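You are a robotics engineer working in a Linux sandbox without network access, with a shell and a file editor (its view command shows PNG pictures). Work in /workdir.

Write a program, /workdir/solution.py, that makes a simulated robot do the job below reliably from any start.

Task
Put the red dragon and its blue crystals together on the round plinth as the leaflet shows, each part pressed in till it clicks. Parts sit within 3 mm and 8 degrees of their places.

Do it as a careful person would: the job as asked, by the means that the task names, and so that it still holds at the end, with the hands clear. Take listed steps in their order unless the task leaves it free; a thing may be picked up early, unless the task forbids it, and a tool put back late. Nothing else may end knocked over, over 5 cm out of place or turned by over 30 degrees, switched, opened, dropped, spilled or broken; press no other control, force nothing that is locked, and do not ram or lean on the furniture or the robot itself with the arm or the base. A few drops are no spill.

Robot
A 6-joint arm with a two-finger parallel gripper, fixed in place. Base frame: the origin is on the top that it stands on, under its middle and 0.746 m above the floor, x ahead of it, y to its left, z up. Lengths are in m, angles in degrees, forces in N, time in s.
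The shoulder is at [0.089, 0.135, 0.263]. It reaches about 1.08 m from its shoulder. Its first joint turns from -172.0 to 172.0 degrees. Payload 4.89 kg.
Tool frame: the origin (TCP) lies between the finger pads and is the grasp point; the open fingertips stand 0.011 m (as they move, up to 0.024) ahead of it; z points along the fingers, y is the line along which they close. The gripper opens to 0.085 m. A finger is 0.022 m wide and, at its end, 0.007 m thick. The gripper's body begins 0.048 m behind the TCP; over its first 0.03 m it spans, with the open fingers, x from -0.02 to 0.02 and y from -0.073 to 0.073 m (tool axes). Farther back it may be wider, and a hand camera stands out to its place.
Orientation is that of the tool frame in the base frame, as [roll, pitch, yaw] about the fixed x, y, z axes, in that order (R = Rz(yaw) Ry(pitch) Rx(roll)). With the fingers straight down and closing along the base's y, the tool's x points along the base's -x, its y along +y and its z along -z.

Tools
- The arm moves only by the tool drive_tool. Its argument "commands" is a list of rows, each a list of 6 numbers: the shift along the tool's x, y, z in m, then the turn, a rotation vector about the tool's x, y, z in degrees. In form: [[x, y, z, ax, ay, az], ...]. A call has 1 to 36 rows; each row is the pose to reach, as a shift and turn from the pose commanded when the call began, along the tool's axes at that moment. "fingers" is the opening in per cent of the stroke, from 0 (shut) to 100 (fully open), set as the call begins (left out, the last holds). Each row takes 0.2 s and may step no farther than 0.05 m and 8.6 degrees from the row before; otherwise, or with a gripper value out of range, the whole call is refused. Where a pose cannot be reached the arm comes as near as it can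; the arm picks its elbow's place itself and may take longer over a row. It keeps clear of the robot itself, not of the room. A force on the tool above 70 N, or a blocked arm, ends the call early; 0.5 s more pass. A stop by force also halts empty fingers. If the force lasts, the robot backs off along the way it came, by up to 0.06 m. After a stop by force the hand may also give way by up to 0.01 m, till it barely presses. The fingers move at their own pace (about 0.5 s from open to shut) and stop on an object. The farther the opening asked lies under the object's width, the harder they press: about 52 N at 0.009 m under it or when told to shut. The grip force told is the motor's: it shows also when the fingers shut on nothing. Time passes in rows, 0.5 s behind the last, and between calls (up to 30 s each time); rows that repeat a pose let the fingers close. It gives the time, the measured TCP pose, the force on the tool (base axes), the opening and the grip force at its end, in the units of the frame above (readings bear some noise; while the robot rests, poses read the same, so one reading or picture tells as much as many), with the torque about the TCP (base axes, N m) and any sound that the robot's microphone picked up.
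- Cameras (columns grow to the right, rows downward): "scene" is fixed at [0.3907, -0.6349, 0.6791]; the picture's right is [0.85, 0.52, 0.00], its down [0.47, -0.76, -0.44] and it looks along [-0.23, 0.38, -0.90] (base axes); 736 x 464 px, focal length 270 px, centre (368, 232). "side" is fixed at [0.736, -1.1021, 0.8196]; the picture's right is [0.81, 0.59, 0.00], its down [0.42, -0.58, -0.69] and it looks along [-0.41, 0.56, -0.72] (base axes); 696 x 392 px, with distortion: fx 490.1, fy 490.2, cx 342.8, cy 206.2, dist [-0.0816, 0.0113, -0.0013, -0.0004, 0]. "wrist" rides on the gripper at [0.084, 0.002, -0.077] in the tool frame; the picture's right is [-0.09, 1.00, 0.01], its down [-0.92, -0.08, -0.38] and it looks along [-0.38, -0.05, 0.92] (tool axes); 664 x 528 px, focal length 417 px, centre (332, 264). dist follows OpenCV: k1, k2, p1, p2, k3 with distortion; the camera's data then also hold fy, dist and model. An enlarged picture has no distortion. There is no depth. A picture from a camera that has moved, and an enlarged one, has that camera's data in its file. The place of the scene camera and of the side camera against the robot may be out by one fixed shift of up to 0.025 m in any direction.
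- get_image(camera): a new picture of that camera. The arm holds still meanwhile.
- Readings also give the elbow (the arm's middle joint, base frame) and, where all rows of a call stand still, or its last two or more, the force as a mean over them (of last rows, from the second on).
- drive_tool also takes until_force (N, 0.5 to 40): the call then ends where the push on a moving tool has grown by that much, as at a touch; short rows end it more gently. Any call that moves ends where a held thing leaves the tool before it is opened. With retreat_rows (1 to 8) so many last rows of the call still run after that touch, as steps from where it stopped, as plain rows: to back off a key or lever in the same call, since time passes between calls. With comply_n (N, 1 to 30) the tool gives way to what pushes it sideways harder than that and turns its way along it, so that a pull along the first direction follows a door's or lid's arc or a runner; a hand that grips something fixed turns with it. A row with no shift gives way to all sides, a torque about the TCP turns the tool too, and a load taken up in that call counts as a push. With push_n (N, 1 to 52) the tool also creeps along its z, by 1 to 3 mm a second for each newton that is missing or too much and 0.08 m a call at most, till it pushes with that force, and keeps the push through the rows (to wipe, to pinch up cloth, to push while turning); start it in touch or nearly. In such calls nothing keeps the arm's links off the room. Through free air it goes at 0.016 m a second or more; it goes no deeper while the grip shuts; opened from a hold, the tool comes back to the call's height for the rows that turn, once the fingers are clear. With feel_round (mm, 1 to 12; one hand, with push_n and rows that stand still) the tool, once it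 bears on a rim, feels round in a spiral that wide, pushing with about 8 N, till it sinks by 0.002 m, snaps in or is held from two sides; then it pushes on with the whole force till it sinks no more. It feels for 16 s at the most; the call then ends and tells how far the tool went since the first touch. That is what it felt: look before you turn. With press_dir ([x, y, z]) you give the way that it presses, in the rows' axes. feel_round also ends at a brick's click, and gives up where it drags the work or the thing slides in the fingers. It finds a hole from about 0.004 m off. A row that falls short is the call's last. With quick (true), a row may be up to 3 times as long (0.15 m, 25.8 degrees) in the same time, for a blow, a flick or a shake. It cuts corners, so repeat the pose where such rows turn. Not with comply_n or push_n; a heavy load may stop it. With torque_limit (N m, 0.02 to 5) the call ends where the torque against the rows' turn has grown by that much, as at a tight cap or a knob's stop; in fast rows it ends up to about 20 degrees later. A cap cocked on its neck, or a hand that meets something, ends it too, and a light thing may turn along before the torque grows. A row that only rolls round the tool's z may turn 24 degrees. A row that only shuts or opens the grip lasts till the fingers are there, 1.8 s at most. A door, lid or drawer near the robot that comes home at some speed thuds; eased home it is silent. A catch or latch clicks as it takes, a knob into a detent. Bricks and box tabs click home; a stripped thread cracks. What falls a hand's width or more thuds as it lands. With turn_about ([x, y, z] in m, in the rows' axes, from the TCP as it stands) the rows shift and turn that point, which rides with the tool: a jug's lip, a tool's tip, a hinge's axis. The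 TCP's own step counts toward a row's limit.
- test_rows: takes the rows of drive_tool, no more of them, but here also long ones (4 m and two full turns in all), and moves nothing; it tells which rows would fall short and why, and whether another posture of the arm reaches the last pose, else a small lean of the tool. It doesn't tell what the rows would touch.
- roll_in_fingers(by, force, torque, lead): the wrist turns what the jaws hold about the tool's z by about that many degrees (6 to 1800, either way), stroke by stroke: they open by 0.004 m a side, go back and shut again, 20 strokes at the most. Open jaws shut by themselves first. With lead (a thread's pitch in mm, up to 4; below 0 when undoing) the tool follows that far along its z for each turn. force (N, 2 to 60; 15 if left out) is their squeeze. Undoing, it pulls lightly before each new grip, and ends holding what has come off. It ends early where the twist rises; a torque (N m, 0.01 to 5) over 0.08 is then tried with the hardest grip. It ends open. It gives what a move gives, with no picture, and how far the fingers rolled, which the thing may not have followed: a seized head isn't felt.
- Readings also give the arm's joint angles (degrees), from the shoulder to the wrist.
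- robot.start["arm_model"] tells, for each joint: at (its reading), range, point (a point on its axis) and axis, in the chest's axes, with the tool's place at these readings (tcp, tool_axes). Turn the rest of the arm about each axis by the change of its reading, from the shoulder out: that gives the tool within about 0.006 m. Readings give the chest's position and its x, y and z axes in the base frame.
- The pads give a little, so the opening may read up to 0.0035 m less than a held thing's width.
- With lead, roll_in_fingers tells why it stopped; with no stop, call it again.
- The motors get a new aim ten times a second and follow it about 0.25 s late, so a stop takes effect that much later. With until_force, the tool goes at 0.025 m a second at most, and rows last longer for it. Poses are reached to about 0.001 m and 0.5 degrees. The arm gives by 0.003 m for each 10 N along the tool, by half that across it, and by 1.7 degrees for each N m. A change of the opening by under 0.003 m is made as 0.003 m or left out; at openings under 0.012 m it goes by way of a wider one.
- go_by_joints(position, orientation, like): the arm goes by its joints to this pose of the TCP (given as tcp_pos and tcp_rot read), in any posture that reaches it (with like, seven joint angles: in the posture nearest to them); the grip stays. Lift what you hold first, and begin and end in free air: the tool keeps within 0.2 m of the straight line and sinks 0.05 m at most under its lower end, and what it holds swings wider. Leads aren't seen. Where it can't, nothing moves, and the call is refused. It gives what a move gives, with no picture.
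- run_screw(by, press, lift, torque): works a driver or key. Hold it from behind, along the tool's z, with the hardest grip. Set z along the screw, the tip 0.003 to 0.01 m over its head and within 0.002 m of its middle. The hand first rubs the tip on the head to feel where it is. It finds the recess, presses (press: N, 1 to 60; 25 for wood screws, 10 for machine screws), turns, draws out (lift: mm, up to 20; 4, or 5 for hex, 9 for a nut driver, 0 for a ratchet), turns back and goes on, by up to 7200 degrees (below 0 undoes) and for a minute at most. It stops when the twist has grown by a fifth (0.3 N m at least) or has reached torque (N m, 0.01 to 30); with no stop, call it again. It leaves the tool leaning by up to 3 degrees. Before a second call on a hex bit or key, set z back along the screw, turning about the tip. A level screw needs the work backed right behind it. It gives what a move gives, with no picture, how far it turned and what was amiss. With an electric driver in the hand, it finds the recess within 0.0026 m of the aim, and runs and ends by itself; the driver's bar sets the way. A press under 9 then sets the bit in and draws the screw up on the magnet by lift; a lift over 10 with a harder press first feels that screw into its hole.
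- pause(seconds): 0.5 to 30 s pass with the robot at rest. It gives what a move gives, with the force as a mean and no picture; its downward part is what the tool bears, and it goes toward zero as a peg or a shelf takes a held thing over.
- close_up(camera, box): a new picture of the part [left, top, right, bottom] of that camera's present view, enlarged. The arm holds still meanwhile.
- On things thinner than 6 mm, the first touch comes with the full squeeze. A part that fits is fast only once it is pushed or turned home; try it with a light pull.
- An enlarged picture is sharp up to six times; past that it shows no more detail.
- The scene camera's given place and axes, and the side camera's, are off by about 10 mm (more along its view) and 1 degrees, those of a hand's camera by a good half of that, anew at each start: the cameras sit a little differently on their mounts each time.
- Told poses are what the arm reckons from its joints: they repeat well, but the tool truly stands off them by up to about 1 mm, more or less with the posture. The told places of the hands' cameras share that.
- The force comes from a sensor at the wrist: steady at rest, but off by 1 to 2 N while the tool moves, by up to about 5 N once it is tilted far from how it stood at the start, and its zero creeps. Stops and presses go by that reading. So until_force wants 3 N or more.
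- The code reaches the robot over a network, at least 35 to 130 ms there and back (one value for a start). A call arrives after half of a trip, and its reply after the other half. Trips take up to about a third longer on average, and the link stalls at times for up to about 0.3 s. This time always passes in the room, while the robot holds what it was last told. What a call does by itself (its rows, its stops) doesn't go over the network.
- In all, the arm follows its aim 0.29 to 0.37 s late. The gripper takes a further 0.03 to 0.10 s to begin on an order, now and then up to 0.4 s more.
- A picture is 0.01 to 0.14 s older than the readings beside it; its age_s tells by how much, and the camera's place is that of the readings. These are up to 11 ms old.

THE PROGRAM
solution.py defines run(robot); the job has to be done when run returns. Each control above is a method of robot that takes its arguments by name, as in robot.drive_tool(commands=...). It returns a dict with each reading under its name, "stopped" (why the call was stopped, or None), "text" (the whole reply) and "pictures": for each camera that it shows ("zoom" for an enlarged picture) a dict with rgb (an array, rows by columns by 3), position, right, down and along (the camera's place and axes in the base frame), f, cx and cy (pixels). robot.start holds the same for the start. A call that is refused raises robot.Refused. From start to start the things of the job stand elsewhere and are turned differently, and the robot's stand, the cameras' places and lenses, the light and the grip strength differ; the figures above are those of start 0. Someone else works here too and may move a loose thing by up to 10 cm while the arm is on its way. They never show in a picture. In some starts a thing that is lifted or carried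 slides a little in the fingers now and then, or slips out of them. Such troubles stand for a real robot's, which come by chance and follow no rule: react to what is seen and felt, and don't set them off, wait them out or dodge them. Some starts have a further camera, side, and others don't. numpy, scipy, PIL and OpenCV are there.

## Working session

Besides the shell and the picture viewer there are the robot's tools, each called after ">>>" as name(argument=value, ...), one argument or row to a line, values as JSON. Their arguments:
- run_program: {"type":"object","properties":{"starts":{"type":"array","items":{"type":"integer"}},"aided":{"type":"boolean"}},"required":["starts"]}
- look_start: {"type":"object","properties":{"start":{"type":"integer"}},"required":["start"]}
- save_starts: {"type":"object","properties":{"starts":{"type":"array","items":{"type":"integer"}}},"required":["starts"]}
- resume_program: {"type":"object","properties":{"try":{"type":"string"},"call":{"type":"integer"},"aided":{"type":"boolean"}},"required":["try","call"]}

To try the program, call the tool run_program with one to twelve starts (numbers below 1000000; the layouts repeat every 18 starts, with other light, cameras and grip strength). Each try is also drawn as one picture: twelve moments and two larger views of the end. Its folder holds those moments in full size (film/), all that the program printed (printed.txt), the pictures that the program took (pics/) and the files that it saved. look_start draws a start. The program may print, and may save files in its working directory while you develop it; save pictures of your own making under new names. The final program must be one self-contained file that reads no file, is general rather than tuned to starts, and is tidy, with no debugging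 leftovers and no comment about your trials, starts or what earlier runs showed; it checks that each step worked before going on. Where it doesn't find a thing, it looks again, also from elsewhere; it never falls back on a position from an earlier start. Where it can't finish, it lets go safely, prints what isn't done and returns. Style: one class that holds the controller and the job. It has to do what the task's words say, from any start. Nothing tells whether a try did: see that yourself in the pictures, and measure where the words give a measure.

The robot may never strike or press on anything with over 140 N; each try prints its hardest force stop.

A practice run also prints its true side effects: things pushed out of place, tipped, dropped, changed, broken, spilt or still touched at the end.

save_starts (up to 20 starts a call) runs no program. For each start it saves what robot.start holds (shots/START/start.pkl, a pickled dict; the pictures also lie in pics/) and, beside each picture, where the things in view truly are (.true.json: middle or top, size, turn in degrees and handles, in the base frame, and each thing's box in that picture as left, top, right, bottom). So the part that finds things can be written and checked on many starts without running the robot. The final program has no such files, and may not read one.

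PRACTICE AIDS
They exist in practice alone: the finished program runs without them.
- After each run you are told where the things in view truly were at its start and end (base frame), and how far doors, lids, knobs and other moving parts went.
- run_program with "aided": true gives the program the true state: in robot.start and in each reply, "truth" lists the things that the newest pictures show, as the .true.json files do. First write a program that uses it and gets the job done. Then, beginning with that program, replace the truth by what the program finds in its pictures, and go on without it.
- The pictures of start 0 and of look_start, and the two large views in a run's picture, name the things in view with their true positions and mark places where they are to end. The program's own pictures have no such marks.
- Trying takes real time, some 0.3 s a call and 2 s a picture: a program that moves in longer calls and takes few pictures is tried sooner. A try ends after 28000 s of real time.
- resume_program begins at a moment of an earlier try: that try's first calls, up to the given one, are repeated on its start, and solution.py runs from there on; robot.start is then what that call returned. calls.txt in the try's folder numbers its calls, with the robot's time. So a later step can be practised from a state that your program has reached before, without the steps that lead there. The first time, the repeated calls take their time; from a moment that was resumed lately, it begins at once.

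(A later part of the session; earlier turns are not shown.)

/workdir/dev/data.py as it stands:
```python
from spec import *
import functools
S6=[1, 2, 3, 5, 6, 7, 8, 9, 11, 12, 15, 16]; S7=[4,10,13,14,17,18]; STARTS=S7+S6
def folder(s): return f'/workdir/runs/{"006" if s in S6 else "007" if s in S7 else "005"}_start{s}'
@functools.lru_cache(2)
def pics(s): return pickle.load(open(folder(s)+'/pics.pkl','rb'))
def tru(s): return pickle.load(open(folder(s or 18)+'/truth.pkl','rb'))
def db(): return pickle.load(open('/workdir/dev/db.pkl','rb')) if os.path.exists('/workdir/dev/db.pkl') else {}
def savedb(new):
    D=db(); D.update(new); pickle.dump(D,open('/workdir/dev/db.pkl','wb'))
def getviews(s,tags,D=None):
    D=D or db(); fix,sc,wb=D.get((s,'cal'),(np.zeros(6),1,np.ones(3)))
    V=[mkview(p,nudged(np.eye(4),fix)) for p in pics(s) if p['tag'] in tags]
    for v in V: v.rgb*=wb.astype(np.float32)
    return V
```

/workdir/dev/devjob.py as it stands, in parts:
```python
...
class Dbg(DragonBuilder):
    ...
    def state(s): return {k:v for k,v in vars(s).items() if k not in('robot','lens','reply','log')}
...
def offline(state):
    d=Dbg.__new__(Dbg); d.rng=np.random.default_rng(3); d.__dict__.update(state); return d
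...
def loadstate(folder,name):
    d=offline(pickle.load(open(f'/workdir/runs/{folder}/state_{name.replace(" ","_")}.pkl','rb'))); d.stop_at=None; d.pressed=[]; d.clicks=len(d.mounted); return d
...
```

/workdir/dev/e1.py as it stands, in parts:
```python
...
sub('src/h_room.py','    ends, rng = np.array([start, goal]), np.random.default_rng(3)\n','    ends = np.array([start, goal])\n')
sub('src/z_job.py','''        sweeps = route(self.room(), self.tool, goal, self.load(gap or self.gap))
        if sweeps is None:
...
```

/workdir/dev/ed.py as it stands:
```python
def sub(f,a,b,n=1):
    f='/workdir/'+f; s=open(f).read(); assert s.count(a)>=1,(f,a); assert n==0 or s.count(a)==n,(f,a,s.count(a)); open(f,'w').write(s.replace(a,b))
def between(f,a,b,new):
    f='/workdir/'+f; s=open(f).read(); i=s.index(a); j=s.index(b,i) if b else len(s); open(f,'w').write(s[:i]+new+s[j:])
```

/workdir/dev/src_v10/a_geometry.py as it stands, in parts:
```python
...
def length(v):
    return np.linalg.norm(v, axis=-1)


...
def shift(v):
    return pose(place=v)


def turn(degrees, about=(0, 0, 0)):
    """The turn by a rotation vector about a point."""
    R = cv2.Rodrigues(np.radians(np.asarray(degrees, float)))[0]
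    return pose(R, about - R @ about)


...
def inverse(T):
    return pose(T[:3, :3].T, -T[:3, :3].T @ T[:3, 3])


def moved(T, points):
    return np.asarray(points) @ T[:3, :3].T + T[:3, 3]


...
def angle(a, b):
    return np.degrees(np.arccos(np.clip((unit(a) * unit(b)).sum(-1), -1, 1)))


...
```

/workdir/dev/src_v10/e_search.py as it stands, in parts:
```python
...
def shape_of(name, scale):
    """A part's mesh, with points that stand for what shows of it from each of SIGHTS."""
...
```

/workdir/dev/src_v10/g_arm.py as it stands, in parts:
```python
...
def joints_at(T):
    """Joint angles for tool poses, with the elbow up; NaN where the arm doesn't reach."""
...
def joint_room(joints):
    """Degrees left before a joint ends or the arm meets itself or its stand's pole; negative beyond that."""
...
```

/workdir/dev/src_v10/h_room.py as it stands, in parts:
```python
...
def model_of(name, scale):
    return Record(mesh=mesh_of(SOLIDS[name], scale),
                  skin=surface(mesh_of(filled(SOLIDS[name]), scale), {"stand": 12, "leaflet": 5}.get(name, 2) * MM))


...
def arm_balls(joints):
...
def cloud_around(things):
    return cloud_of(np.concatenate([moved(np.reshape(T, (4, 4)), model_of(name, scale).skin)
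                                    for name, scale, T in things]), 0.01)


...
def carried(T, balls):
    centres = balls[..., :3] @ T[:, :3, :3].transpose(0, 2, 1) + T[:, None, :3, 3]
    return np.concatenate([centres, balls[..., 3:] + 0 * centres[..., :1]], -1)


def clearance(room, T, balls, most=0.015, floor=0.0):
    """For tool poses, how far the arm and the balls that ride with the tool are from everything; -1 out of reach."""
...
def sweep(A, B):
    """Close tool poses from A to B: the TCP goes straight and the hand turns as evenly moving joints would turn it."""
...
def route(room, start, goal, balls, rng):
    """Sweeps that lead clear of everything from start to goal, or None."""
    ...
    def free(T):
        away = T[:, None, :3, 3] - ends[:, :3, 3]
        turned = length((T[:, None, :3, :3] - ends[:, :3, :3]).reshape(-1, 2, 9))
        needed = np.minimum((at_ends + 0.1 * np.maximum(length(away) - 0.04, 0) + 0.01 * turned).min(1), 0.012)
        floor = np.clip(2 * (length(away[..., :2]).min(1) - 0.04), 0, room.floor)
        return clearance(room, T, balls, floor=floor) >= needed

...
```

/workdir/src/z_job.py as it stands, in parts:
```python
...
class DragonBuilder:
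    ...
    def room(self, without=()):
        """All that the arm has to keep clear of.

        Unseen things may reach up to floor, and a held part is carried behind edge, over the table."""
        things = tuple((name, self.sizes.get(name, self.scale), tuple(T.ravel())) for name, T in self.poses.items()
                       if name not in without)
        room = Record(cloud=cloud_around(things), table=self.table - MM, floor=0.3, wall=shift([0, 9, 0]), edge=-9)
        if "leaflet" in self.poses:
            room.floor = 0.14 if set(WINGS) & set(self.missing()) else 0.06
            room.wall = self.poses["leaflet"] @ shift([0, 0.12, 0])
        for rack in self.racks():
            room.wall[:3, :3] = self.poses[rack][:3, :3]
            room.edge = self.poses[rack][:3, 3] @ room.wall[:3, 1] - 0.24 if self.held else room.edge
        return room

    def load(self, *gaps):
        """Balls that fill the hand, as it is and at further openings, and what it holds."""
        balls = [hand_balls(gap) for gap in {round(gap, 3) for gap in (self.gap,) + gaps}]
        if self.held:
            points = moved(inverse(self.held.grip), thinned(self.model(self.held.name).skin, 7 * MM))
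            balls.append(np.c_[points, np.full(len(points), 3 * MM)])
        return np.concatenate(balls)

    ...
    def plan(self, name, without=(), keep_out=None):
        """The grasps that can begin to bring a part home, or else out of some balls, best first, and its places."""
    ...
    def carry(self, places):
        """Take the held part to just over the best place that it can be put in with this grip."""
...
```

>>> resume_program(
  try="056_start338",
  call=513,
  aided=true,
)

```text
start 338: the program ran to its end; ended at 805 s after 7 calls; force stops 0; side effects: drake wing l is still touched; picture: runs/060_start338/film.png
truly, at the start (base frame, m): dragon plinth middle [0.207, -0.551, 0.01], turned 103.0 degrees; crystal cluster middle [0.216, -0.229, 0.006], turned 83.0 degrees; dragon body middle [0.243, -0.883, 0.021], turned -17.0 degrees; dragon tail middle [0.407, -0.798, 0.017], turned -143.0 degrees; dragon wing middle [0.153, -0.808, 0.062], turned 94.0 degrees; dragon wing middle [0.116, -0.329, 0.062], turned 94.0 degrees; dragon neck middle [0.076, -0.541, 0.006], turned -95.0 degrees; dragon head middle [0.356, -0.609, 0.006], turned 123.0 degrees
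truly, at the end (base frame, m): dragon plinth middle [0.207, -0.551, 0.01], turned 103.0 degrees; crystal cluster middle [0.246, -0.506, 0.039], turned 12.0 degrees; dragon body middle [0.199, -0.553, 0.051], turned 103.0 degrees; dragon tail middle [0.136, -0.551, 0.103], turned 100.0 degrees; dragon wing middle [0.216, -0.662, 0.074], turned -3.0 degrees; dragon wing middle [0.116, -0.329, 0.062], turned 94.0 degrees; dragon neck middle [0.076, -0.541, 0.006], turned -95.0 degrees; dragon head middle [0.356, -0.609, 0.006], turned 124.0 degrees; leaflet middle [-0.105, -0.509, 0.126], turned 99.0 degrees
start t 798.0 gap 15.699999999999998 grip 55.1 [ 0.332 -0.661  0.026] None
lifted t 799.8 gap 15.699999999999998 grip 55.3 [ 0.332 -0.661  0.051] None
moved t 802.6 gap 15.699999999999998 grip 55.6 [ 0.292 -0.621  0.102] None
[803s p1] TRUE dragon wing [ 0.116 -0.329 0.062] -> [ 0.246 -0.661 0.074] -3.0 91
moved t 805.0 gap 15.699999999999998 grip 56.0 [ 0.262 -0.622  0.101] None
[805s p2] TRUE dragon wing [ 0.246 -0.661 0.074] -> [ 0.216 -0.662 0.074] -3.0 90
```

```bash
cd /workdir && echo 2.0 > dev/param.txt
```

```text
(no output)
```

>>> resume_program(
  try="056_start338",
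  call=513,
  aided=true,
)

```text
start 338: the program ran to its end; ended at 807 s after 8 calls; force stops 0; side effects: drake wing l is still touched; picture: runs/061_start338/film.png
truly, at the start (base frame, m): dragon plinth middle [0.207, -0.551, 0.01], turned 103.0 degrees; crystal cluster middle [0.216, -0.229, 0.006], turned 83.0 degrees; dragon body middle [0.243, -0.883, 0.021], turned -17.0 degrees; dragon tail middle [0.407, -0.798, 0.017], turned -143.0 degrees; dragon wing middle [0.153, -0.808, 0.062], turned 94.0 degrees; dragon wing middle [0.116, -0.329, 0.062], turned 94.0 degrees; dragon neck middle [0.076, -0.541, 0.006], turned -95.0 degrees; dragon head middle [0.356, -0.609, 0.006], turned 123.0 degrees
truly, at the end (base frame, m): dragon plinth middle [0.207, -0.551, 0.01], turned 103.0 degrees; crystal cluster middle [0.246, -0.506, 0.039], turned 12.0 degrees; dragon body middle [0.199, -0.553, 0.051], turned 103.0 degrees; dragon tail middle [0.136, -0.551, 0.103], turned 100.0 degrees; dragon wing middle [0.216, -0.662, 0.073], turned -3.0 degrees; dragon wing middle [0.116, -0.329, 0.062], turned 94.0 degrees; dragon neck middle [0.076, -0.541, 0.006], turned -95.0 degrees; dragon head middle [0.356, -0.609, 0.006], turned 124.0 degrees; leaflet middle [-0.105, -0.509, 0.126], turned 99.0 degrees
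start t 798.0 gap 15.699999999999998 grip 55.1 [ 0.332 -0.661  0.026] None
eased t 800.0 gap 15.699999999999998 grip 15.7 [ 0.332 -0.661  0.026] None
lifted t 801.7 gap 15.699999999999998 grip 16.2 [ 0.332 -0.661  0.051] None
moved t 804.5 gap 15.699999999999998 grip 16.6 [ 0.292 -0.622  0.101] None
[804s p1] TRUE dragon wing [ 0.116 -0.329 0.062] -> [ 0.246 -0.662 0.073] -3.0 91
moved t 806.9 gap 15.699999999999998 grip 16.4 [ 0.262 -0.622  0.101] None
[807s p2] TRUE dragon wing [ 0.246 -0.662 0.073] -> [ 0.216 -0.662 0.073] -3.0 91
```

```bash
cd /workdir && cat > solution.py <<'EOF'
def run(robot):
    print(robot.start['text'])
    robot.pause(seconds=0.5)
EOF
sed -n '/^# -* keeping clear/,$p' src/h_room.py
```

```text
# ---------------------------------------------------------------- keeping clear of things

def thinned(points, step):
    return points[np.unique(np.floor(points / step) @ [1, 1e4, 1e8], return_index=True)[1]]


def surface(mesh, step):
    """Points all over a mesh, about a step apart."""
    corners = mesh.points[mesh.faces]
    areas = length(np.cross(corners[:, 1] - corners[:, 0], corners[:, 2] - corners[:, 0])) / 2
    face = spread(np.ceil(2 * areas / step ** 2))[0]
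    shares = np.random.default_rng(2).dirichlet((0.7, 0.7, 0.7), len(face))
    return thinned(np.r_[mesh.points, np.einsum("nk,nkd->nd", shares, corners[face])], step)


def filled(solids):
    """Solids with their sheets as the fingers meet them: somewhat thicker, and without scallops."""
    for kind, colour, sides, rows in solids:
        if kind == "sheet":
            rows = np.array(rows)[ConvexHull(np.array(rows)[:, ::2]).vertices]
            yield kind, colour, sides, rows + [0, 1.8, 0]
        yield kind, colour, sides, rows


@cache
def model_of(name, scale):
    return Record(mesh=mesh_of(SOLIDS[name], scale),
                  skin=surface(mesh_of(filled(SOLIDS[name]), scale), {"stand": 12, "leaflet": 5}.get(name, 2) * MM))


@cache
def hand_balls(gap):
    """Balls (x, y, z, radius) that fill the hand at an opening."""
    x, z = gap / 2 / MM, fingertip(gap) / MM
    rim = [(y, z - 1) for y in range(-10, 11, 5)] + [(y, z - back) for y in (-10, 10) for back in (6, 12, 20, 30)]
    balls = [[side * (x + out), y, ahead, 1] for side in BOTH for out in (1, 6.5) for y, ahead in rim]
    counts = (5, 4), (6, 2), (5, 4), (4, 2), (3, 2), (2, 3), (4, 1), (3, 1), (5, 1), (3, 2)
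    for piece, ((kind, _, sides, rows), (along, across)) in enumerate(zip(hand_solids(gap), counts)):
        stations = (np.arange(along) + 0.5) / along * (len(rows) - 1)
        for row in np.array([np.interp(stations, range(len(rows)), column) for column in np.transpose(rows)]).T:
            radius = min(row[3:])
            balls += [[side * (row[0] + k * (row[3] - radius)), row[1] + k * (row[-1] - radius), row[2],
                       radius * (1.25 if piece > 2 and kind != "disc" else 1)]
                      for side in sides for k in np.linspace(-1, 1, across)]
    return np.array(balls)[:, [1, 0, 2, 3]] * [-MM, MM, MM, MM]


def arm_balls(joints):
    corners = arm_at(joints)[1]
    aside, link = unit(corners[:, 4] - corners[:, 3]), unit(corners[:, 5] - corners[:, 4])
    centres = [corners[:, int(k)] * (1 - k % 1) + corners[:, int(k) + 1] * (k % 1)
               for k in (0.6, 0.8, 1, 1.5, 2, 2.2, 2.4, 2.6, 2.8, 3, 3.5, 4, 4.5, 5, 5.8)]
    centres = np.stack(centres + [corners[:, 3] - 0.02 * aside, corners[:, 4] - 0.02 * link], 1)
    return np.concatenate([centres, np.full_like(centres[..., :1], 0.068)], -1)


def cloud_of(points, step):
    """Points, with a search tree for exact distances to them and a grid of rough ones."""
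    cells = np.round((points - points.min(0)) / step).astype(int)
    empty = np.ones(cells.max(0) + 1, bool)
    empty[tuple(cells.T)] = False
    return Record(tree=cKDTree(points, balanced_tree=False), corner=points.min(0), step=step,
                  rough=ndimage.distance_transform_edt(empty, step).astype(np.float32))


@lru_cache(3)
def cloud_around(things):
    return cloud_of(np.concatenate([moved(np.reshape(T, (4, 4)), model_of(name, scale).skin)
                                    for name, scale, T in things]), 0.01)


def distance_to(cloud, balls, most):
    """For each set of balls, how far it is from a cloud, up to most."""
    at = (balls[..., :3] - cloud.corner) / cloud.step
    cells = (at + 0.5).astype(int).clip(0, np.array(cloud.rough.shape) - 1)
    at -= cells
    far = np.sqrt(cloud.rough[cells[..., 0], cells[..., 1], cells[..., 2]] ** 2
                  + np.einsum("...i,...i", at, at) * cloud.step ** 2) - balls[..., 3]
    slack, least = 1.4 * cloud.step, far.min(1, keepdims=True)
    close = (far < np.minimum(most, least + slack) + slack) & (least > -slack)
    far[close] = cloud.tree.query(balls[close, :3])[0] - balls[close, 3]
    return np.minimum(far.min(1), most)


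def carried(T, balls):
    centres = balls[..., :3] @ T[:, :3, :3].transpose(0, 2, 1) + T[:, None, :3, 3]
    return np.concatenate([centres, balls[..., 3:] + 0 * centres[..., :1]], -1)


def clearance(room, T, balls, most=0.015, floor=0.0):
    """For tool poses, how far the arm and the balls that ride with the tool are from everything; -1 out of reach."""
    joints, clear = joints_at(T), np.full(len(T), -1.0)
    slack = 3 * MM * joint_room(joints)
    reached = slack > 0
    balls = np.concatenate([carried(T, balls)[reached], arm_balls(joints[reached])], 1)
    above = (balls[..., 2] - balls[..., 3]).min(1) - room.table - (floor + 0 * clear)[reached]
    before = ((room.wall[:3, 3] - balls[..., :3]) @ room.wall[:3, 1] - balls[..., 3]).min(1)
    clear[reached] = np.min([slack[reached], above, before, distance_to(room.cloud, balls, most)], 0)
    return clear


def straight(A, B, step):
    """Tool poses from just after A to B."""
    distance, turned = apart(A, B)
    count = int(max(distance / step, turned / 7)) + 1
    return [shift((B[:3, 3] - A[:3, 3]) * k) @ A @ turn(turn_of(inverse(A) @ B) * k)
            for k in np.arange(1, count + 1) / count]


def sweep(A, B):
    """Close tool poses from A to B: the TCP goes straight and the hand turns as evenly moving joints would turn it."""
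    a, b = joints_at(A), joints_at(B)
    turns = Rotation.from_matrix(arm_at(np.linspace(a, b, 21))[0][:, :3, :3])
    count = int(max(apart(A, B)[0] / 0.013, np.degrees((turns[1:] * turns[:-1].inv()).magnitude().max()) * 8)) + 2
    T = arm_at(np.linspace(a, b, count))[0]
    T[:, :3, 3] = np.linspace(A[:3, 3], B[:3, 3], count)
    return T


def route(room, start, goal, balls, rng):
    """Sweeps that lead clear of everything from start to goal, or None."""
    ends = np.array([start, goal])
    if np.isnan(joints_at(ends)).any():
        return None
    at_ends = clearance(room, ends, balls)
    at_ends -= 0.3 * abs(at_ends) + 0.5 * MM

    def free(T):
        away = T[:, None, :3, 3] - ends[:, :3, 3]
        turned = length((T[:, None, :3, :3] - ends[:, :3, :3]).reshape(-1, 2, 9))
        needed = np.minimum((at_ends + 0.1 * np.maximum(length(away) - 0.04, 0) + 0.01 * turned).min(1), 0.012)
        floor = np.clip(2 * (length(away[..., :2]).min(1) - 0.04), 0, room.floor)
        return clearance(room, T, balls, floor=floor) >= needed

    stops = [shift(UP * rise) @ T @ shift(-UP * back) for T in (start, goal) for back in (0, 0.04, 0.08)
             for rise in (0, 0.03, 0.06, 0.1, 0.15, 0.2, 0.3) if rise or back]
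    direct = sweep(start, goal)
    for share, size in zip(rng.uniform(-0.4, 1.4, 90).clip(0, 1), rng.random(90)):
        T = direct[round(share * (len(direct) - 1))]
        stops.append(shift((rng.normal(size=3) * 0.1 + 0.25 * UP * rng.random()) * size) @ T
                     @ turn(rng.normal(size=3) * 20 * size * (0 < share < 1)))
    stops, inward = np.array(stops), room.wall[:3, 1]
    over_table = stops[:, :3, 3] @ inward > min(room.edge, *ends[:, :3, 3] @ inward) - 0.005
    stops = np.r_[ends, stops[over_table & free(stops) & (joint_room(joints_at(stops)) > 0)]]
    joints = joints_at(stops)
    costs = length(stops[:, None, :3, 3] - stops[:, :3, 3]) + length(joints[:, None] - joints) * MM + 0.04
    tested, nearness = {}, np.exp(-costs / 0.2)
    while len(tested) < 400:
        before = dijkstra(costs, indices=1, return_predecessors=True)[1]
        if before[0] < 0:
            break
        a, sweeps = 0, []
        while a != 1:
            b = before[a]
            if (a, b) not in tested:
                T = tested[a, b] = sweep(stops[a], stops[b])
                if not (free(T[::5]).all() and free(T).all() and abs(np.diff(joints_at(T), axis=0)).max() < 12):
                    costs[a, b] = costs[b, a] = 0
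                    # Sweeps between stops near these two are likely to be blocked as well.
                    alike = np.outer(nearness[a], nearness[b])
                    costs += 0.05 * (alike + alike.T) * (costs > 0)
                    break
            sweeps.append(tested[a, b])
            a = b
        else:
            return sweeps
    return None
```

>>> resume_program(
  try="056_start338",
  call=516,
  aided=true,
)

```text
start 338: the program ran to its end; ended at 805 s after 1 calls; force stops 0; side effects: drake wing l is still touched; picture: runs/062_start338/film.png
truly, at the start (base frame, m): dragon plinth middle [0.207, -0.551, 0.01], turned 103.0 degrees; crystal cluster middle [0.216, -0.229, 0.006], turned 83.0 degrees; dragon body middle [0.243, -0.883, 0.021], turned -17.0 degrees; dragon tail middle [0.407, -0.798, 0.017], turned -143.0 degrees; dragon wing middle [0.153, -0.808, 0.062], turned 94.0 degrees; dragon wing middle [0.116, -0.329, 0.062], turned 94.0 degrees; dragon neck middle [0.076, -0.541, 0.006], turned -95.0 degrees; dragon head middle [0.356, -0.609, 0.006], turned 123.0 degrees
truly, at the end (base frame, m): dragon plinth middle [0.207, -0.551, 0.01], turned 103.0 degrees; crystal cluster middle [0.246, -0.506, 0.039], turned 12.0 degrees; dragon body middle [0.199, -0.553, 0.051], turned 103.0 degrees; dragon tail middle [0.136, -0.551, 0.103], turned 100.0 degrees; dragon wing middle [0.257, -0.674, 0.359], turned -28.0 degrees; dragon wing middle [0.116, -0.329, 0.062], turned 94.0 degrees; dragon neck middle [0.076, -0.541, 0.006], turned -95.0 degrees; dragon head middle [0.356, -0.609, 0.006], turned 124.0 degrees
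t: 803.9
tcp_pos: [0.3161, -0.657, 0.3871]
tcp_rot: [170.3, -14.3, 63.8]
wrist_force: [-1.5, 0.9, -0.7]
moment: [-0.12, -0.23, -0.05]
finger_gap: 0.0157
gripper_force: 55.1
joint angles: [-85.1, 30.3, 0.0, 59.5, 82.5, 74.3, 31.3]
elbow: [0.085, -0.2128, 0.6298]
joints allow a turn about the tool's z of: [140.0, -200.0]
chest position: [0.0, -0.0002, 0.2631]
chest axes: [[1.0, 0.0, 0.0], [0.0, 1.0, 0.0], [0.0, 0.0, 1.0]]
```

>>> resume_program(
  try="056_start336",
  call=402,
  aided=true,
)

```text
start 336: the program ran to its end; ended at 641 s after 1 calls; force stops 0; side effects: drake tail is still touched; picture: runs/063_start336/film.png
truly, at the start (base frame, m): dragon plinth middle [0.299, -0.49, 0.012], turned -100.0 degrees; crystal cluster middle [0.383, -0.18, 0.008], turned 17.0 degrees; dragon body middle [0.391, -0.836, 0.024], turned -5.0 degrees; dragon tail middle [0.419, -0.7, 0.011], turned 163.0 degrees; dragon wing middle [0.216, -0.765, 0.067], turned 93.0 degrees; dragon wing middle [0.187, -0.281, 0.067], turned 93.0 degrees; dragon neck middle [0.417, -0.222, 0.008], turned -37.0 degrees; dragon head middle [0.421, -0.383, 0.008], turned -131.0 degrees; leaflet middle [-0.001, -0.513, 0.126], turned 108.0 degrees
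truly, at the end (base frame, m): dragon plinth middle [0.299, -0.49, 0.012], turned -100.0 degrees; crystal cluster middle [0.242, -0.518, 0.043], turned 80.0 degrees; dragon body middle [0.308, -0.491, 0.056], turned -100.0 degrees; dragon tail middle [0.299, -0.464, 0.347], turned -47.0 degrees; dragon wing middle [0.216, -0.765, 0.067], turned 93.0 degrees; dragon wing middle [0.187, -0.281, 0.067], turned 93.0 degrees; dragon neck middle [0.417, -0.222, 0.008], turned -37.0 degrees; dragon head middle [0.421, -0.383, 0.008], turned -131.0 degrees; leaflet middle [-0.001, -0.513, 0.126], turned 108.0 degrees
t: 639.7
tcp_pos: [0.3482, -0.4528, 0.3579]
tcp_rot: [109.4, -55.2, -119.7]
wrist_force: [2.3, -4.6, -3.5]
moment: [0.2, 0.42, -0.43]
finger_gap: 0.0092
gripper_force: 48.4
joint angles: [-55.0, 45.3, 0.0, 53.6, 23.4, 130.5, -42.8]
elbow: [0.239, -0.2441, 0.5621]
joints allow a turn about the tool's z of: [210.0, -130.0]
chest position: [-0.0001, -0.0, 0.2631]
chest axes: [[1.0, 0.0, 0.0], [0.0, 1.0, 0.0], [0.0, 0.0, 1.0]]
```

```bash
cd /workdir/dev && nproc && cat > t61.py <<'EOF'
# collect carry trips by acting the plan out offline
from devjob import *
import sys,glob
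from multiprocessing import Pool
def trips(folder):
    out=[]
    for name in SEATS:
        d=loadstate(folder,name); d.log=lambda *a:None
        for step in range(4):
            if name not in d.poses: break
            grasps,places=d.plan(name)
            if not grasps: break
            g=grasps[0]; T=d.poses.pop(name); d.tool=shift(.025*UP)@T@g.pose; d.gap=round(g.width,4)
            d.held=Record(name=name,grip=g.pose,grasp=g); got=[]
            def travel(goal,gap=None,gentle=0):
                room=d.room(); s=route(room,d.tool,goal,d.load(d.gap),d.rng) or route(room,d.tool,goal,d.load(d.gap),d.rng)
                if s: got.append(goal)
                return bool(s)
            d.travel=travel
            try: p=d.carry(places)
            except Setback: break
            st={k:(dict(v) if k=='poses' else v) for k,v in d.state().items() if k not in('travel','tr','lens')}
            out.append((folder,name,step,p.on,st,got[0]))
            d.held=None; d.poses[name]=p.pose
            if p.on=='plinth': break
    return out
if __name__=='__main__':
    fs=[f.split('/')[-1] for f in sorted(glob.glob('/workdir/runs/054_*'))]
    with Pool(4) as P: R=sum(P.map(trips,fs,1),[])
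    pickle.dump(R,open('/tmp/trips.pkl','wb')); print(len(R))
EOF
cat > t62.py <<'EOF'
from devjob import *
from multiprocessing import Pool
import sys
def one(r):
    f,name,step,on,st,goal=r; d=offline(st); d.rng=np.random.default_rng(1); d.log=lambda *a:None; P=[]
    d.drive=lambda rows,*a,**k:(P.extend(rows),True)[1]; d.glide=lambda *a,**k:True
    d.room(); t=time.process_time(); ok=d.travel(goal,gentle=.03); t=time.process_time()-t
    if not ok: return (f,name,step,on,np.nan,np.nan,np.nan,np.nan,t,np.nan)
    heart=moved(inverse(d.held.grip),shape_of(name,d.scale).heart); H=np.array([moved(T,heart) for T in P]); z=H[:,2]-d.table
    room=d.room(); out=(room.edge-H@room.wall[:3,1]); ends=max(z[0],z[-1])
    return f,name,step,on,z.max(),z.mean(),z.max()-ends,len(P),t,out.max()-max(out[0],out[-1],-.06)
if __name__=='__main__':
    R=pickle.load(open('/tmp/trips.pkl','rb'))
    with Pool(4) as P: O=P.map(one,R,1)
    A=np.array([o[4:] for o in O]); print('n',len(A),'failed',np.isnan(A[:,0]).sum())
    for k,w in enumerate(['max z','mean z','over ends','rows','cpu','outward']): print(w,np.nanpercentile(A[:,k],[10,50,75,90,97,100]).round(3))
    for o in sorted(O,key=lambda o:-np.nan_to_num(o[4],nan=9))[:8]: print(o[:4],np.round(o[4:],2))
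EOF
export OMP_NUM_THREADS=1 OPENBLAS_NUM_THREADS=1; time python3 t61.py; time python3 t62.py
```

```text
2
138
n 138 failed 0
max z [0.125 0.183 0.223 0.291 0.352 0.414]
mean z [0.092 0.136 0.159 0.185 0.213 0.283]
over ends [0.    0.096 0.15  0.219 0.243 0.314]
rows [ 9. 19. 24. 29. 36. 48.]
cpu [0.052 0.108 0.176 0.252 0.382 0.718]
outward [-0.182 -0.054 -0.003  0.     0.015  0.066]
('054_start330', 'head', 1, 'plinth') [ 0.41  0.26  0.23 21.    0.33 -0.04]
('054_start332', 'neck', 0, 'right rack') [ 0.38  0.21  0.31 24.    0.19  0.  ]
('054_start326', 'crystal', 0, 'table') [ 0.36  0.2   0.31 29.    0.23  0.  ]
('054_start330', 'neck', 1, 'plinth') [ 0.36  0.28  0.21 36.    0.49 -0.05]
('054_start322', 'neck', 1, 'plinth') [ 0.35  0.23  0.22 18.    0.17 -0.18]
('054_start324', 'tail', 0, 'left rack') [ 0.34  0.19  0.26 31.    0.14  0.  ]
('054_start328', 'neck', 1, 'plinth') [ 0.33  0.21  0.2  16.    0.25 -0.03]
('054_start329', 'body', 0, 'table') [ 0.32  0.18  0.26 30.    0.53 -0.09]
real	4m31.724s
user	8m47.790s
sys	0m6.926s

real	0m31.788s
user	1m2.041s
sys	0m0.503s
```

```bash
cd /workdir && python3 - <<'EOF'
import sys; sys.path.insert(0,'dev')
from ed import *
f='src/h_room.py'
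sub(f,'''def route(room, start, goal, balls, rng):
''','''def lowered(room, sweeps, passable, rng):
    """Sweeps pressed down and away from the table's edge, so that a part that slips doesn't fall far."""
    def risk(T):
        inside = T[:, :3, 3] @ room.wall[:3, 1] - room.edge
        risks = (T[:, 2, 3] - room.table + 0.03) ** 2 * (1 + np.exp(-inside / 0.07))
        return risks.sum() + 8 * risks[-1]

    for _ in range(250):
        first = rng.integers(len(sweeps))
        some = slice(first, first + rng.integers(1, 4))
        old = np.concatenate(sweeps[some])
        stop = shift((rng.normal(size=3) - UP) * 0.04 * rng.random()) @ old[rng.integers(len(old))]
        if joint_room(joints_at(stop)) > 0:
            new = [sweep(old[0], stop), sweep(stop, old[-1])]
            if sum(map(risk, new)) < 0.98 * sum(map(risk, sweeps[some])) and all(passable(T, 0.018) for T in new):
                sweeps[some] = new
    return sweeps


def route(room, start, goal, balls, rng):
''')
sub(f,'''    def free(T):
''','''    def free(T, margin=0.012):
''')
sub(f,'''0.01 * turned).min(1), 0.012)
''','''0.01 * turned).min(1), margin)
''')
sub(f,'''        return clearance(room, T, balls, floor=floor) >= needed
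''','''        return clearance(room, T, balls, margin + MM, floor) >= needed

    def passable(T, margin=0.012):
        return free(T[::5], margin).all() and free(T, margin).all() and abs(np.diff(joints_at(T), axis=0)).max() < 12
''')
sub(f,'''                T = tested[a, b] = sweep(stops[a], stops[b])
                if not (free(T[::5]).all() and free(T).all() and abs(np.diff(joints_at(T), axis=0)).max() < 12):
''','''                tested[a, b] = sweep(stops[a], stops[b])
                if not passable(tested[a, b]):
''')
sub(f,'''        else:
            return sweeps
''','''        else:
            return lowered(room, sweeps, passable, rng) if room.laden else sweeps
''')
sub('src/z_job.py','''        room = Record(cloud=cloud_around(things), table=self.table - MM, floor=0.3, wall=shift([0, 9, 0]), edge=-9)
''','''        room = Record(cloud=cloud_around(things), table=self.table - MM, floor=0.3, wall=shift([0, 9, 0]), edge=-9,
                      laden=bool(self.held))
''')
EOF
cd dev; export OMP_NUM_THREADS=1 OPENBLAS_NUM_THREADS=1; sed -i 's/Pool(4)/Pool(2)/' t62.py t61.py; time python3 t62.py
python3 - <<'EOF'
from devjob import *
for n in SEATS:
    sh=shape_of(n,1.0); m=model_of(n,1.0).mesh
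    vol=np.linalg.det(m.points[m.faces]).sum()/6*1e6
    print(n,'vol cc',round(vol,1),'heart',(sh.heart/MM).round(),sorted({(round(length(np.multiply(h[0],MM)-sh.heart)/MM),h[2]) for h in HOLDS[n]}))
EOF
```

```text
n 138 failed 0
max z [0.104 0.154 0.18  0.238 0.283 0.316]
mean z [0.072 0.113 0.136 0.156 0.187 0.206]
over ends [0.    0.056 0.097 0.152 0.186 0.24 ]
rows [ 7.7  18.   23.   26.   34.78 45.  ]
cpu [0.524 0.692 0.845 1.016 1.092 1.403]
outward [-0.183 -0.06  -0.009  0.     0.     0.05 ]
('054_start322', 'neck', 1, 'plinth') [ 0.32  0.19  0.18 18.    0.71 -0.18]
('054_start325', 'body', 0, 'table') [ 0.29  0.15  0.24 24.    0.83  0.  ]
('054_start330', 'head', 1, 'plinth') [ 0.29  0.2   0.1  15.    1.01 -0.04]
('054_start332', 'neck', 0, 'right rack') [ 0.29  0.17  0.22 19.    0.85  0.  ]
('054_start328', 'head', 0, 'right rack') [ 0.28  0.16  0.23 23.    0.68 -0.03]
('054_start328', 'neck', 1, 'plinth') [ 0.27  0.19  0.14 13.    0.88 -0.03]
('054_start325', 'neck', 1, 'plinth') [ 0.27  0.18  0.14 22.    0.71 -0.01]
('054_start330', 'neck', 1, 'plinth') [ 0.26  0.2   0.11 23.    1.32 -0.06]
crystal vol cc 12.7 heart [-0. -0. 32.] [(7, 50), (9, 10.5), (16, 21), (21, 21)]
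body vol cc 205.5 heart [ 0. -1. 47.] [(16, 46.5), (20, 71.4), (26, 16), (63, 9.5)]
tail vol cc 18.3 heart [ 8. 28. 22.] [(6, 15.4), (14, 13.4), (29, 11.4), (33, 20.5), (42, 7.5), (45, 10)]
right wing vol cc 26.6 heart [-43.   5.  50.] [(35, 12.3), (40, 13), (64, 16), (72, 7.5)]
left wing vol cc 26.6 heart [43.  5. 50.] [(35, 12.3), (40, 13), (64, 16), (72, 7.5)]
neck vol cc 19.5 heart [ 0. -3. 21.] [(1, 21.3), (3, 20.3), (3, 21), (3, 56.7), (18, 19.5), (28, 7.5)]
head vol cc 23.7 heart [  0. -13.  14.] [(5, 58.3), (9, 25), (18, 14), (25, 7.5), (30, 5.2)]
real	1m10.069s
user	2m17.422s
sys	0m0.424s
```

```bash
cd /workdir && python3 - <<'EOF'
import sys; sys.path.insert(0,'dev')
from ed import *
f='src/h_room.py'
sub(f,'''        stop = shift((rng.normal(size=3) - UP) * 0.04 * rng.random()) @ old[rng.integers(len(old))]
''','''        size, T = rng.random(), old[rng.integers(len(old))]
        stop = shift((rng.normal(size=3) - UP) * 0.05 * size) @ T @ turn(rng.normal(size=3) * 15 * size)
''')
sub(f,'range(250)','range(500)')
EOF
cd dev; export OMP_NUM_THREADS=1 OPENBLAS_NUM_THREADS=1; time python3 t62.py
cat > t63.py <<'EOF'
from devjob import *
import sys
R=pickle.load(open('/tmp/trips.pkl','rb'))
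for f,name,step,on,st,goal in R:
    if (f[-3:],name,step) in [('325','body',0),('332','neck',0),('328','head',0),('322','neck',1)]:
        d=offline(st); d.rng=np.random.default_rng(1); room=d.room(); L=d.load(d.gap)
        S=route(room,d.tool,goal,L,d.rng); print(f,name,'floor',room.floor,{k:v[:2,3].round(2).tolist() for k,v in d.poses.items() if k in('plinth',)+RACKS})
        for T in S:
            for k in (0,len(T)//2): 
                B=np.concatenate([carried(T[k:k+1],L),arm_balls(joints_at(T[k:k+1]))],1)[0]
                print('  ',T[k,:3,3].round(2),'tilt',angle(T[k,:3,2],-UP).round(),joints_at(T[k]).round(),'clear',(clearance(room,T[k:k+1],L,.1)/MM).round(),'lowest',((B[:,2]-B[:,3]).min()-room.table).round(3))
        print('  ',goal[:3,3].round(2),joints_at(goal).round())
EOF
python3 t63.py
```

```text
n 138 failed 0
max z [0.105 0.155 0.18  0.229 0.274 0.321]
mean z [0.073 0.111 0.134 0.149 0.172 0.216]
over ends [0.    0.051 0.097 0.154 0.185 0.24 ]
rows [ 8.   18.   23.   27.   34.78 45.  ]
cpu [1.137 1.407 1.688 1.974 2.151 2.893]
outward [-0.183 -0.057 -0.008  0.     0.     0.051]
('054_start322', 'neck', 1, 'plinth') [ 0.32  0.22  0.18 17.    1.45 -0.18]
('054_start325', 'body', 0, 'table') [ 0.29  0.14  0.24 24.    1.56  0.  ]
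('054_start328', 'head', 0, 'right rack') [ 0.28  0.16  0.23 23.    1.52 -0.03]
('054_start332', 'neck', 0, 'right rack') [ 0.28  0.16  0.21 20.    1.42  0.  ]
('054_start330', 'head', 1, 'plinth') [ 0.27  0.17  0.09 18.    2.02 -0.04]
('054_start325', 'neck', 1, 'plinth') [ 0.27  0.18  0.14 22.    1.5  -0.01]
('054_start328', 'neck', 1, 'plinth') [ 0.26  0.18  0.13 12.    1.91 -0.03]
('054_start332', 'left wing', 0, 'right rack') [ 0.25  0.18  0.13 16.    1.39 -0.08]
054_start322 neck floor 0.06 {'plinth': [0.15, -0.53], 'left rack': [0.12, -0.35], 'right rack': [0.15, -0.73]}
   [ 0.15 -0.72  0.09] tilt 0.0 [-94.  45.  82. 127.  90.  -8.] clear [12.] lowest 0.037
   [ 0.12 -0.63  0.21] tilt 11.0 [-98.  22. 104. 137.  87.  -8.] clear [19.] lowest 0.163
   [ 0.1  -0.55  0.34] tilt 23.0 [-103.   -2.  117.  137.   84.  -10.] clear [25.] lowest 0.291
   [ 0.11 -0.53  0.25] tilt 11.0 [-101.    6.  119.  136.   87.  -37.] clear [30.] lowest 0.196
   [ 0.12 -0.51  0.16] [-98.  16. 119. 134.  90. -64.]
054_start325 body floor 0.06 {'plinth': [0.53, -0.37], 'right rack': [0.48, -0.54], 'left rack': [0.24, -0.24]}
   [ 0.75 -0.48  0.08] tilt 39.0 [-34.  67.  46. 111. 129.  94.] clear [21.] lowest 0.021
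   [ 0.61 -0.41  0.21] tilt 33.0 [-39.  43.  67.  91. 118.  96.] clear [69.] lowest 0.136
   [ 0.47 -0.35  0.33] tilt 37.0 [-47.  26.  74.  68. 109.  95.] clear [96.] lowest 0.246
   [ 0.42 -0.34  0.23] tilt 40.0 [-54.  29.  86.  76.  99.  76.] clear [100.] lowest 0.132
   [ 0.38 -0.33  0.12] tilt 45.0 [-63.  34.  96.  85.  90.  55.] clear [26.] lowest 0.026
   [ 0.38 -0.33  0.1 ] tilt 53.0 [-68.  38.  95.  81.  82.  31.] clear [12.] lowest 0.012
   [ 0.37 -0.32  0.08] [-72.  42.  95.  79.  75.   9.]
054_start328 head floor 0.06 {'plinth': [0.05, -0.57], 'left rack': [0.06, -0.4], 'right rack': [0.05, -0.78]}
   [ 0.25 -0.22  0.06] tilt 56.0 [-57.  33. 120. 100. 113.  11.] clear [23.] lowest 0.023
   [ 0.16 -0.35  0.19] tilt 43.0 [-76.  14. 117.  97. 118. -21.] clear [68.] lowest 0.144
   [ 0.07 -0.48  0.32] tilt 34.0 [-90.  11.  99.  93. 120. -47.] clear [47.] lowest 0.267
   [ 0.07 -0.64  0.2 ] tilt 40.0 [-88.  38.  79.  97. 125. -89.] clear [28.] lowest 0.149
   [ 0.07 -0.79  0.08] [ -88.   70.   38.   85.  130. -131.]
054_start332 neck floor 0.06 {'plinth': [0.05, -0.57], 'left rack': [0.07, -0.35], 'right rack': [0.09, -0.73]}
   [ 0.3  -0.26  0.04] tilt 64.0 [-40.  39. 121. 114. 139. -29.] clear [5.] lowest 0.022
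   [ 0.21 -0.41  0.17] tilt 48.0 [-68.  24. 109. 100. 128. -60.] clear [40.] lowest 0.141
   [ 0.12 -0.57  0.29] tilt 32.0 [-89.  27.  79.  81. 111. -83.] clear [51.] lowest 0.26
   [ 0.09 -0.65  0.18] tilt 25.0 [-99.  42.  68.  85.  90. -97.] clear [51.] lowest 0.143
   [ 0.07 -0.74  0.08] [-107.   58.   58.   90.   67. -110.]
real	2m6.376s
user	4m6.385s
sys	0m0.513s
```

```bash
cd /workdir && python3 - <<'EOF'
import sys; sys.path.insert(0,'dev')
from ed import *
f='src/h_room.py'
between(f,'    for _ in range(500):','''    return sweeps


def route''','''    for _ in range(400):
        first, size = rng.integers(len(sweeps)), rng.random()
        some = slice(first, first + rng.integers(1, 4))
        old = np.concatenate(sweeps[some])
        stops = [shift((rng.normal(size=3) - UP) * 0.04 * size) @ T @ turn(rng.normal(size=3) * 10 * size)
                 for T in old[np.unique(rng.integers(len(old), size=rng.integers(1, 3)))]]
        if (joint_room(joints_at(np.array(stops))) > 0).all():
            new = list(map(sweep, [old[0], *stops], [*stops, old[-1]]))
            if sum(map(risk, new)) < 0.98 * sum(map(risk, sweeps[some])) and all(passable(T, 0.018) for T in new):
                sweeps[some] = new
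''')
sub(f,'risks.sum() + 8 * risks[-1]','risks.sum() + risks[-1] + 0.03')
EOF
sed -n '/^def lowered/,/^def route/p' src/h_room.py
cd dev; export OMP_NUM_THREADS=1 OPENBLAS_NUM_THREADS=1; time python3 t62.py; python3 t63.py
```

```text
def lowered(room, sweeps, passable, rng):
    """Sweeps pressed down and away from the table's edge, so that a part that slips doesn't fall far."""
    def risk(T):
        inside = T[:, :3, 3] @ room.wall[:3, 1] - room.edge
        risks = (T[:, 2, 3] - room.table + 0.03) ** 2 * (1 + np.exp(-inside / 0.07))
        return risks.sum() + risks[-1] + 0.03

    for _ in range(400):
        first, size = rng.integers(len(sweeps)), rng.random()
        some = slice(first, first + rng.integers(1, 4))
        old = np.concatenate(sweeps[some])
        stops = [shift((rng.normal(size=3) - UP) * 0.04 * size) @ T @ turn(rng.normal(size=3) * 10 * size)
                 for T in old[np.unique(rng.integers(len(old), size=rng.integers(1, 3)))]]
        if (joint_room(joints_at(np.array(stops))) > 0).all():
            new = list(map(sweep, [old[0], *stops], [*stops, old[-1]]))
            if sum(map(risk, new)) < 0.98 * sum(map(risk, sweeps[some])) and all(passable(T, 0.018) for T in new):
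                sweeps[some] = new
    return sweeps


def route(room, start, goal, balls, rng):
n 138 failed 0
max z [0.106 0.15  0.174 0.218 0.267 0.295]
mean z [0.071 0.111 0.135 0.15  0.165 0.192]
over ends [0.    0.048 0.084 0.13  0.178 0.24 ]
rows [ 7.   18.   23.   26.3  35.67 46.  ]
cpu [1.034 1.318 1.553 1.785 2.006 2.251]
outward [-0.182 -0.058 -0.006  0.     0.     0.047]
('054_start325', 'body', 0, 'table') [ 0.29  0.15  0.24 25.    1.39  0.  ]
('054_start332', 'neck', 0, 'right rack') [ 0.29  0.16  0.22 22.    1.36  0.  ]
('054_start328', 'head', 0, 'right rack') [ 0.28  0.16  0.23 24.    1.19 -0.03]
('054_start330', 'neck', 1, 'plinth') [ 0.27  0.15  0.13 26.    1.9  -0.01]
('054_start330', 'head', 1, 'plinth') [ 0.27  0.19  0.08 16.    1.68 -0.04]
('054_start323', 'left wing', 0, 'plinth') [ 0.25  0.18  0.09 17.    1.55  0.02]
('054_start321', 'head', 0, 'right rack') [ 0.24  0.16  0.18 39.    2.01  0.02]
('054_start322', 'head', 1, 'plinth') [ 0.24  0.18  0.06 11.    1.34 -0.11]
054_start322 neck floor 0.06 {'plinth': [0.15, -0.53], 'left rack': [0.12, -0.35], 'right rack': [0.15, -0.73]}
   [ 0.15 -0.72  0.09] tilt 0.0 [-94.  45.  82. 127.  90.  -8.] clear [12.] lowest 0.037
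   [ 0.14 -0.69  0.17] tilt 4.0 [-93.  35.  87. 124.  94.  -6.] clear [45.] lowest 0.115
   [ 0.12 -0.66  0.23] tilt 8.0 [-93.  26.  90. 120.  97.  -4.] clear [38.] lowest 0.182
   [ 0.09 -0.63  0.24] tilt 13.0 [-95.  25.  91. 115. 103.  -9.] clear [27.] lowest 0.187
   [ 0.06 -0.61  0.24] tilt 18.0 [-96.  24.  92. 111. 107. -13.] clear [32.] lowest 0.191
   [ 0.09 -0.56  0.2 ] tilt 9.0 [-97.  19. 106. 123.  98. -39.] clear [20.] lowest 0.144
   [ 0.12 -0.51  0.16] [-98.  16. 119. 134.  90. -64.]
054_start325 body floor 0.06 {'plinth': [0.53, -0.37], 'right rack': [0.48, -0.54], 'left rack': [0.24, -0.24]}
   [ 0.75 -0.48  0.08] tilt 39.0 [-34.  67.  46. 111. 129.  94.] clear [21.] lowest 0.021
   [ 0.61 -0.41  0.21] tilt 33.0 [-39.  43.  67.  91. 118.  96.] clear [69.] lowest 0.136
   [ 0.47 -0.35  0.33] tilt 37.0 [-47.  26.  74.  68. 109.  95.] clear [96.] lowest 0.246
   [ 0.43 -0.34  0.23] tilt 43.0 [-52.  30.  83.  72. 103.  76.] clear [100.] lowest 0.141
   [ 0.39 -0.33  0.15] tilt 50.0 [-57.  36.  89.  76.  98.  59.] clear [52.] lowest 0.052
   [ 0.39 -0.33  0.12] tilt 53.0 [-61.  39.  89.  75.  91.  47.] clear [32.] lowest 0.032
   [ 0.38 -0.32  0.11] tilt 56.0 [-65.  41.  90.  75.  85.  36.] clear [18.] lowest 0.018
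   [ 0.38 -0.32  0.1 ] tilt 58.0 [-68.  42.  92.  77.  80.  23.] clear [12.] lowest 0.012
   [ 0.37 -0.32  0.08] [-72.  42.  95.  79.  75.   9.]
054_start328 head floor 0.06 {'plinth': [0.05, -0.57], 'left rack': [0.06, -0.4], 'right rack': [0.05, -0.78]}
   [ 0.25 -0.22  0.06] tilt 56.0 [-57.  33. 120. 100. 113.  11.] clear [23.] lowest 0.023
   [ 0.16 -0.35  0.19] tilt 43.0 [-76.  14. 117.  97. 118. -21.] clear [68.] lowest 0.144
   [ 0.07 -0.48  0.32] tilt 34.0 [-90.  11.  99.  93. 120. -47.] clear [47.] lowest 0.267
   [ 0.09 -0.6   0.22] tilt 40.0 [-87.  33.  84.  95. 125. -70.] clear [26.] lowest 0.178
   [ 0.1  -0.72  0.13] tilt 46.0 [-85.  55.  59.  90. 130. -94.] clear [34.] lowest 0.086
   [ 0.09 -0.76  0.1 ] tilt 45.0 [ -86.   62.   50.   88.  130. -113.] clear [34.] lowest 0.059
   [ 0.07 -0.79  0.08] [ -88.   70.   38.   85.  130. -131.]
054_start332 neck floor 0.06 {'plinth': [0.05, -0.57], 'left rack': [0.07, -0.35], 'right rack': [0.09, -0.73]}
   [ 0.3  -0.26  0.04] tilt 64.0 [-40.  39. 121. 114. 139. -29.] clear [5.] lowest 0.022
   [ 0.28 -0.29  0.07] tilt 61.0 [-48.  35. 118. 106. 134. -36.] clear [20.] lowest 0.049
   [ 0.26 -0.32  0.1 ] tilt 58.0 [-55.  32. 115.  99. 129. -44.] clear [35.] lowest 0.075
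   [ 0.17 -0.48  0.2 ] tilt 43.0 [-84.  30.  90.  81. 110. -77.] clear [29.] lowest 0.168
   [ 0.08 -0.63  0.3 ] tilt 33.0 [-102.   40.   55.   63.   86. -101.] clear [37.] lowest 0.257
   [ 0.07 -0.69  0.18] tilt 32.0 [-105.   48.   59.   78.   76. -106.] clear [49.] lowest 0.139
   [ 0.07 -0.74  0.08] [-107.   58.   58.   90.   67. -110.]
real	1m57.536s
user	3m50.760s
sys	0m0.479s
```

```bash
cd /workdir && python3 - <<'EOF'
import sys; sys.path.insert(0,'dev')
from ed import *
f='src/h_room.py'
sub(f,'shift((rng.normal(size=3) - UP) * 0.04 * size)','shift(rng.normal(size=3) * 0.04 * size)')
sub(f,'''    tested, nearness = {}, np.exp(-costs / 0.2)
''','''    tested, nearness = {}, np.exp(-costs / 0.2)
    costs *= 1 + room.laden * 6 * (stops[:, None, 2, 3] + stops[:, 2, 3]) ** 2
''')
EOF
cd dev; export OMP_NUM_THREADS=1 OPENBLAS_NUM_THREADS=1; time python3 t62.py
```

```text
n 138 failed 0
max z [0.105 0.142 0.163 0.186 0.226 0.302]
mean z [0.072 0.106 0.131 0.146 0.159 0.203]
over ends [0.    0.046 0.071 0.097 0.128 0.169]
rows [ 7.   17.5  22.   28.   34.67 45.  ]
cpu [0.899 1.173 1.469 1.687 1.949 2.211]
outward [-0.181 -0.055 -0.008  0.     0.     0.062]
('054_start322', 'neck', 1, 'plinth') [ 0.3   0.2   0.17 17.    1.76 -0.18]
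('054_start325', 'neck', 1, 'plinth') [ 0.24  0.16  0.11 24.    1.56  0.01]
('054_start322', 'head', 1, 'plinth') [ 0.23  0.17  0.06  9.    1.29 -0.14]
('054_start323', 'left wing', 0, 'plinth') [ 0.23  0.17  0.07 17.    1.59  0.  ]
('054_start323', 'head', 0, 'right rack') [ 0.23  0.14  0.17 20.    1.79 -0.03]
('054_start328', 'head', 0, 'right rack') [ 0.22  0.15  0.16 21.    1.42 -0.03]
('054_start330', 'neck', 1, 'plinth') [ 0.21  0.16  0.07 29.    1.85 -0.04]
('054_start328', 'neck', 1, 'plinth') [ 0.21  0.15  0.08 11.    1.67 -0.02]
real	1m47.748s
user	3m32.431s
sys	0m0.475s
```

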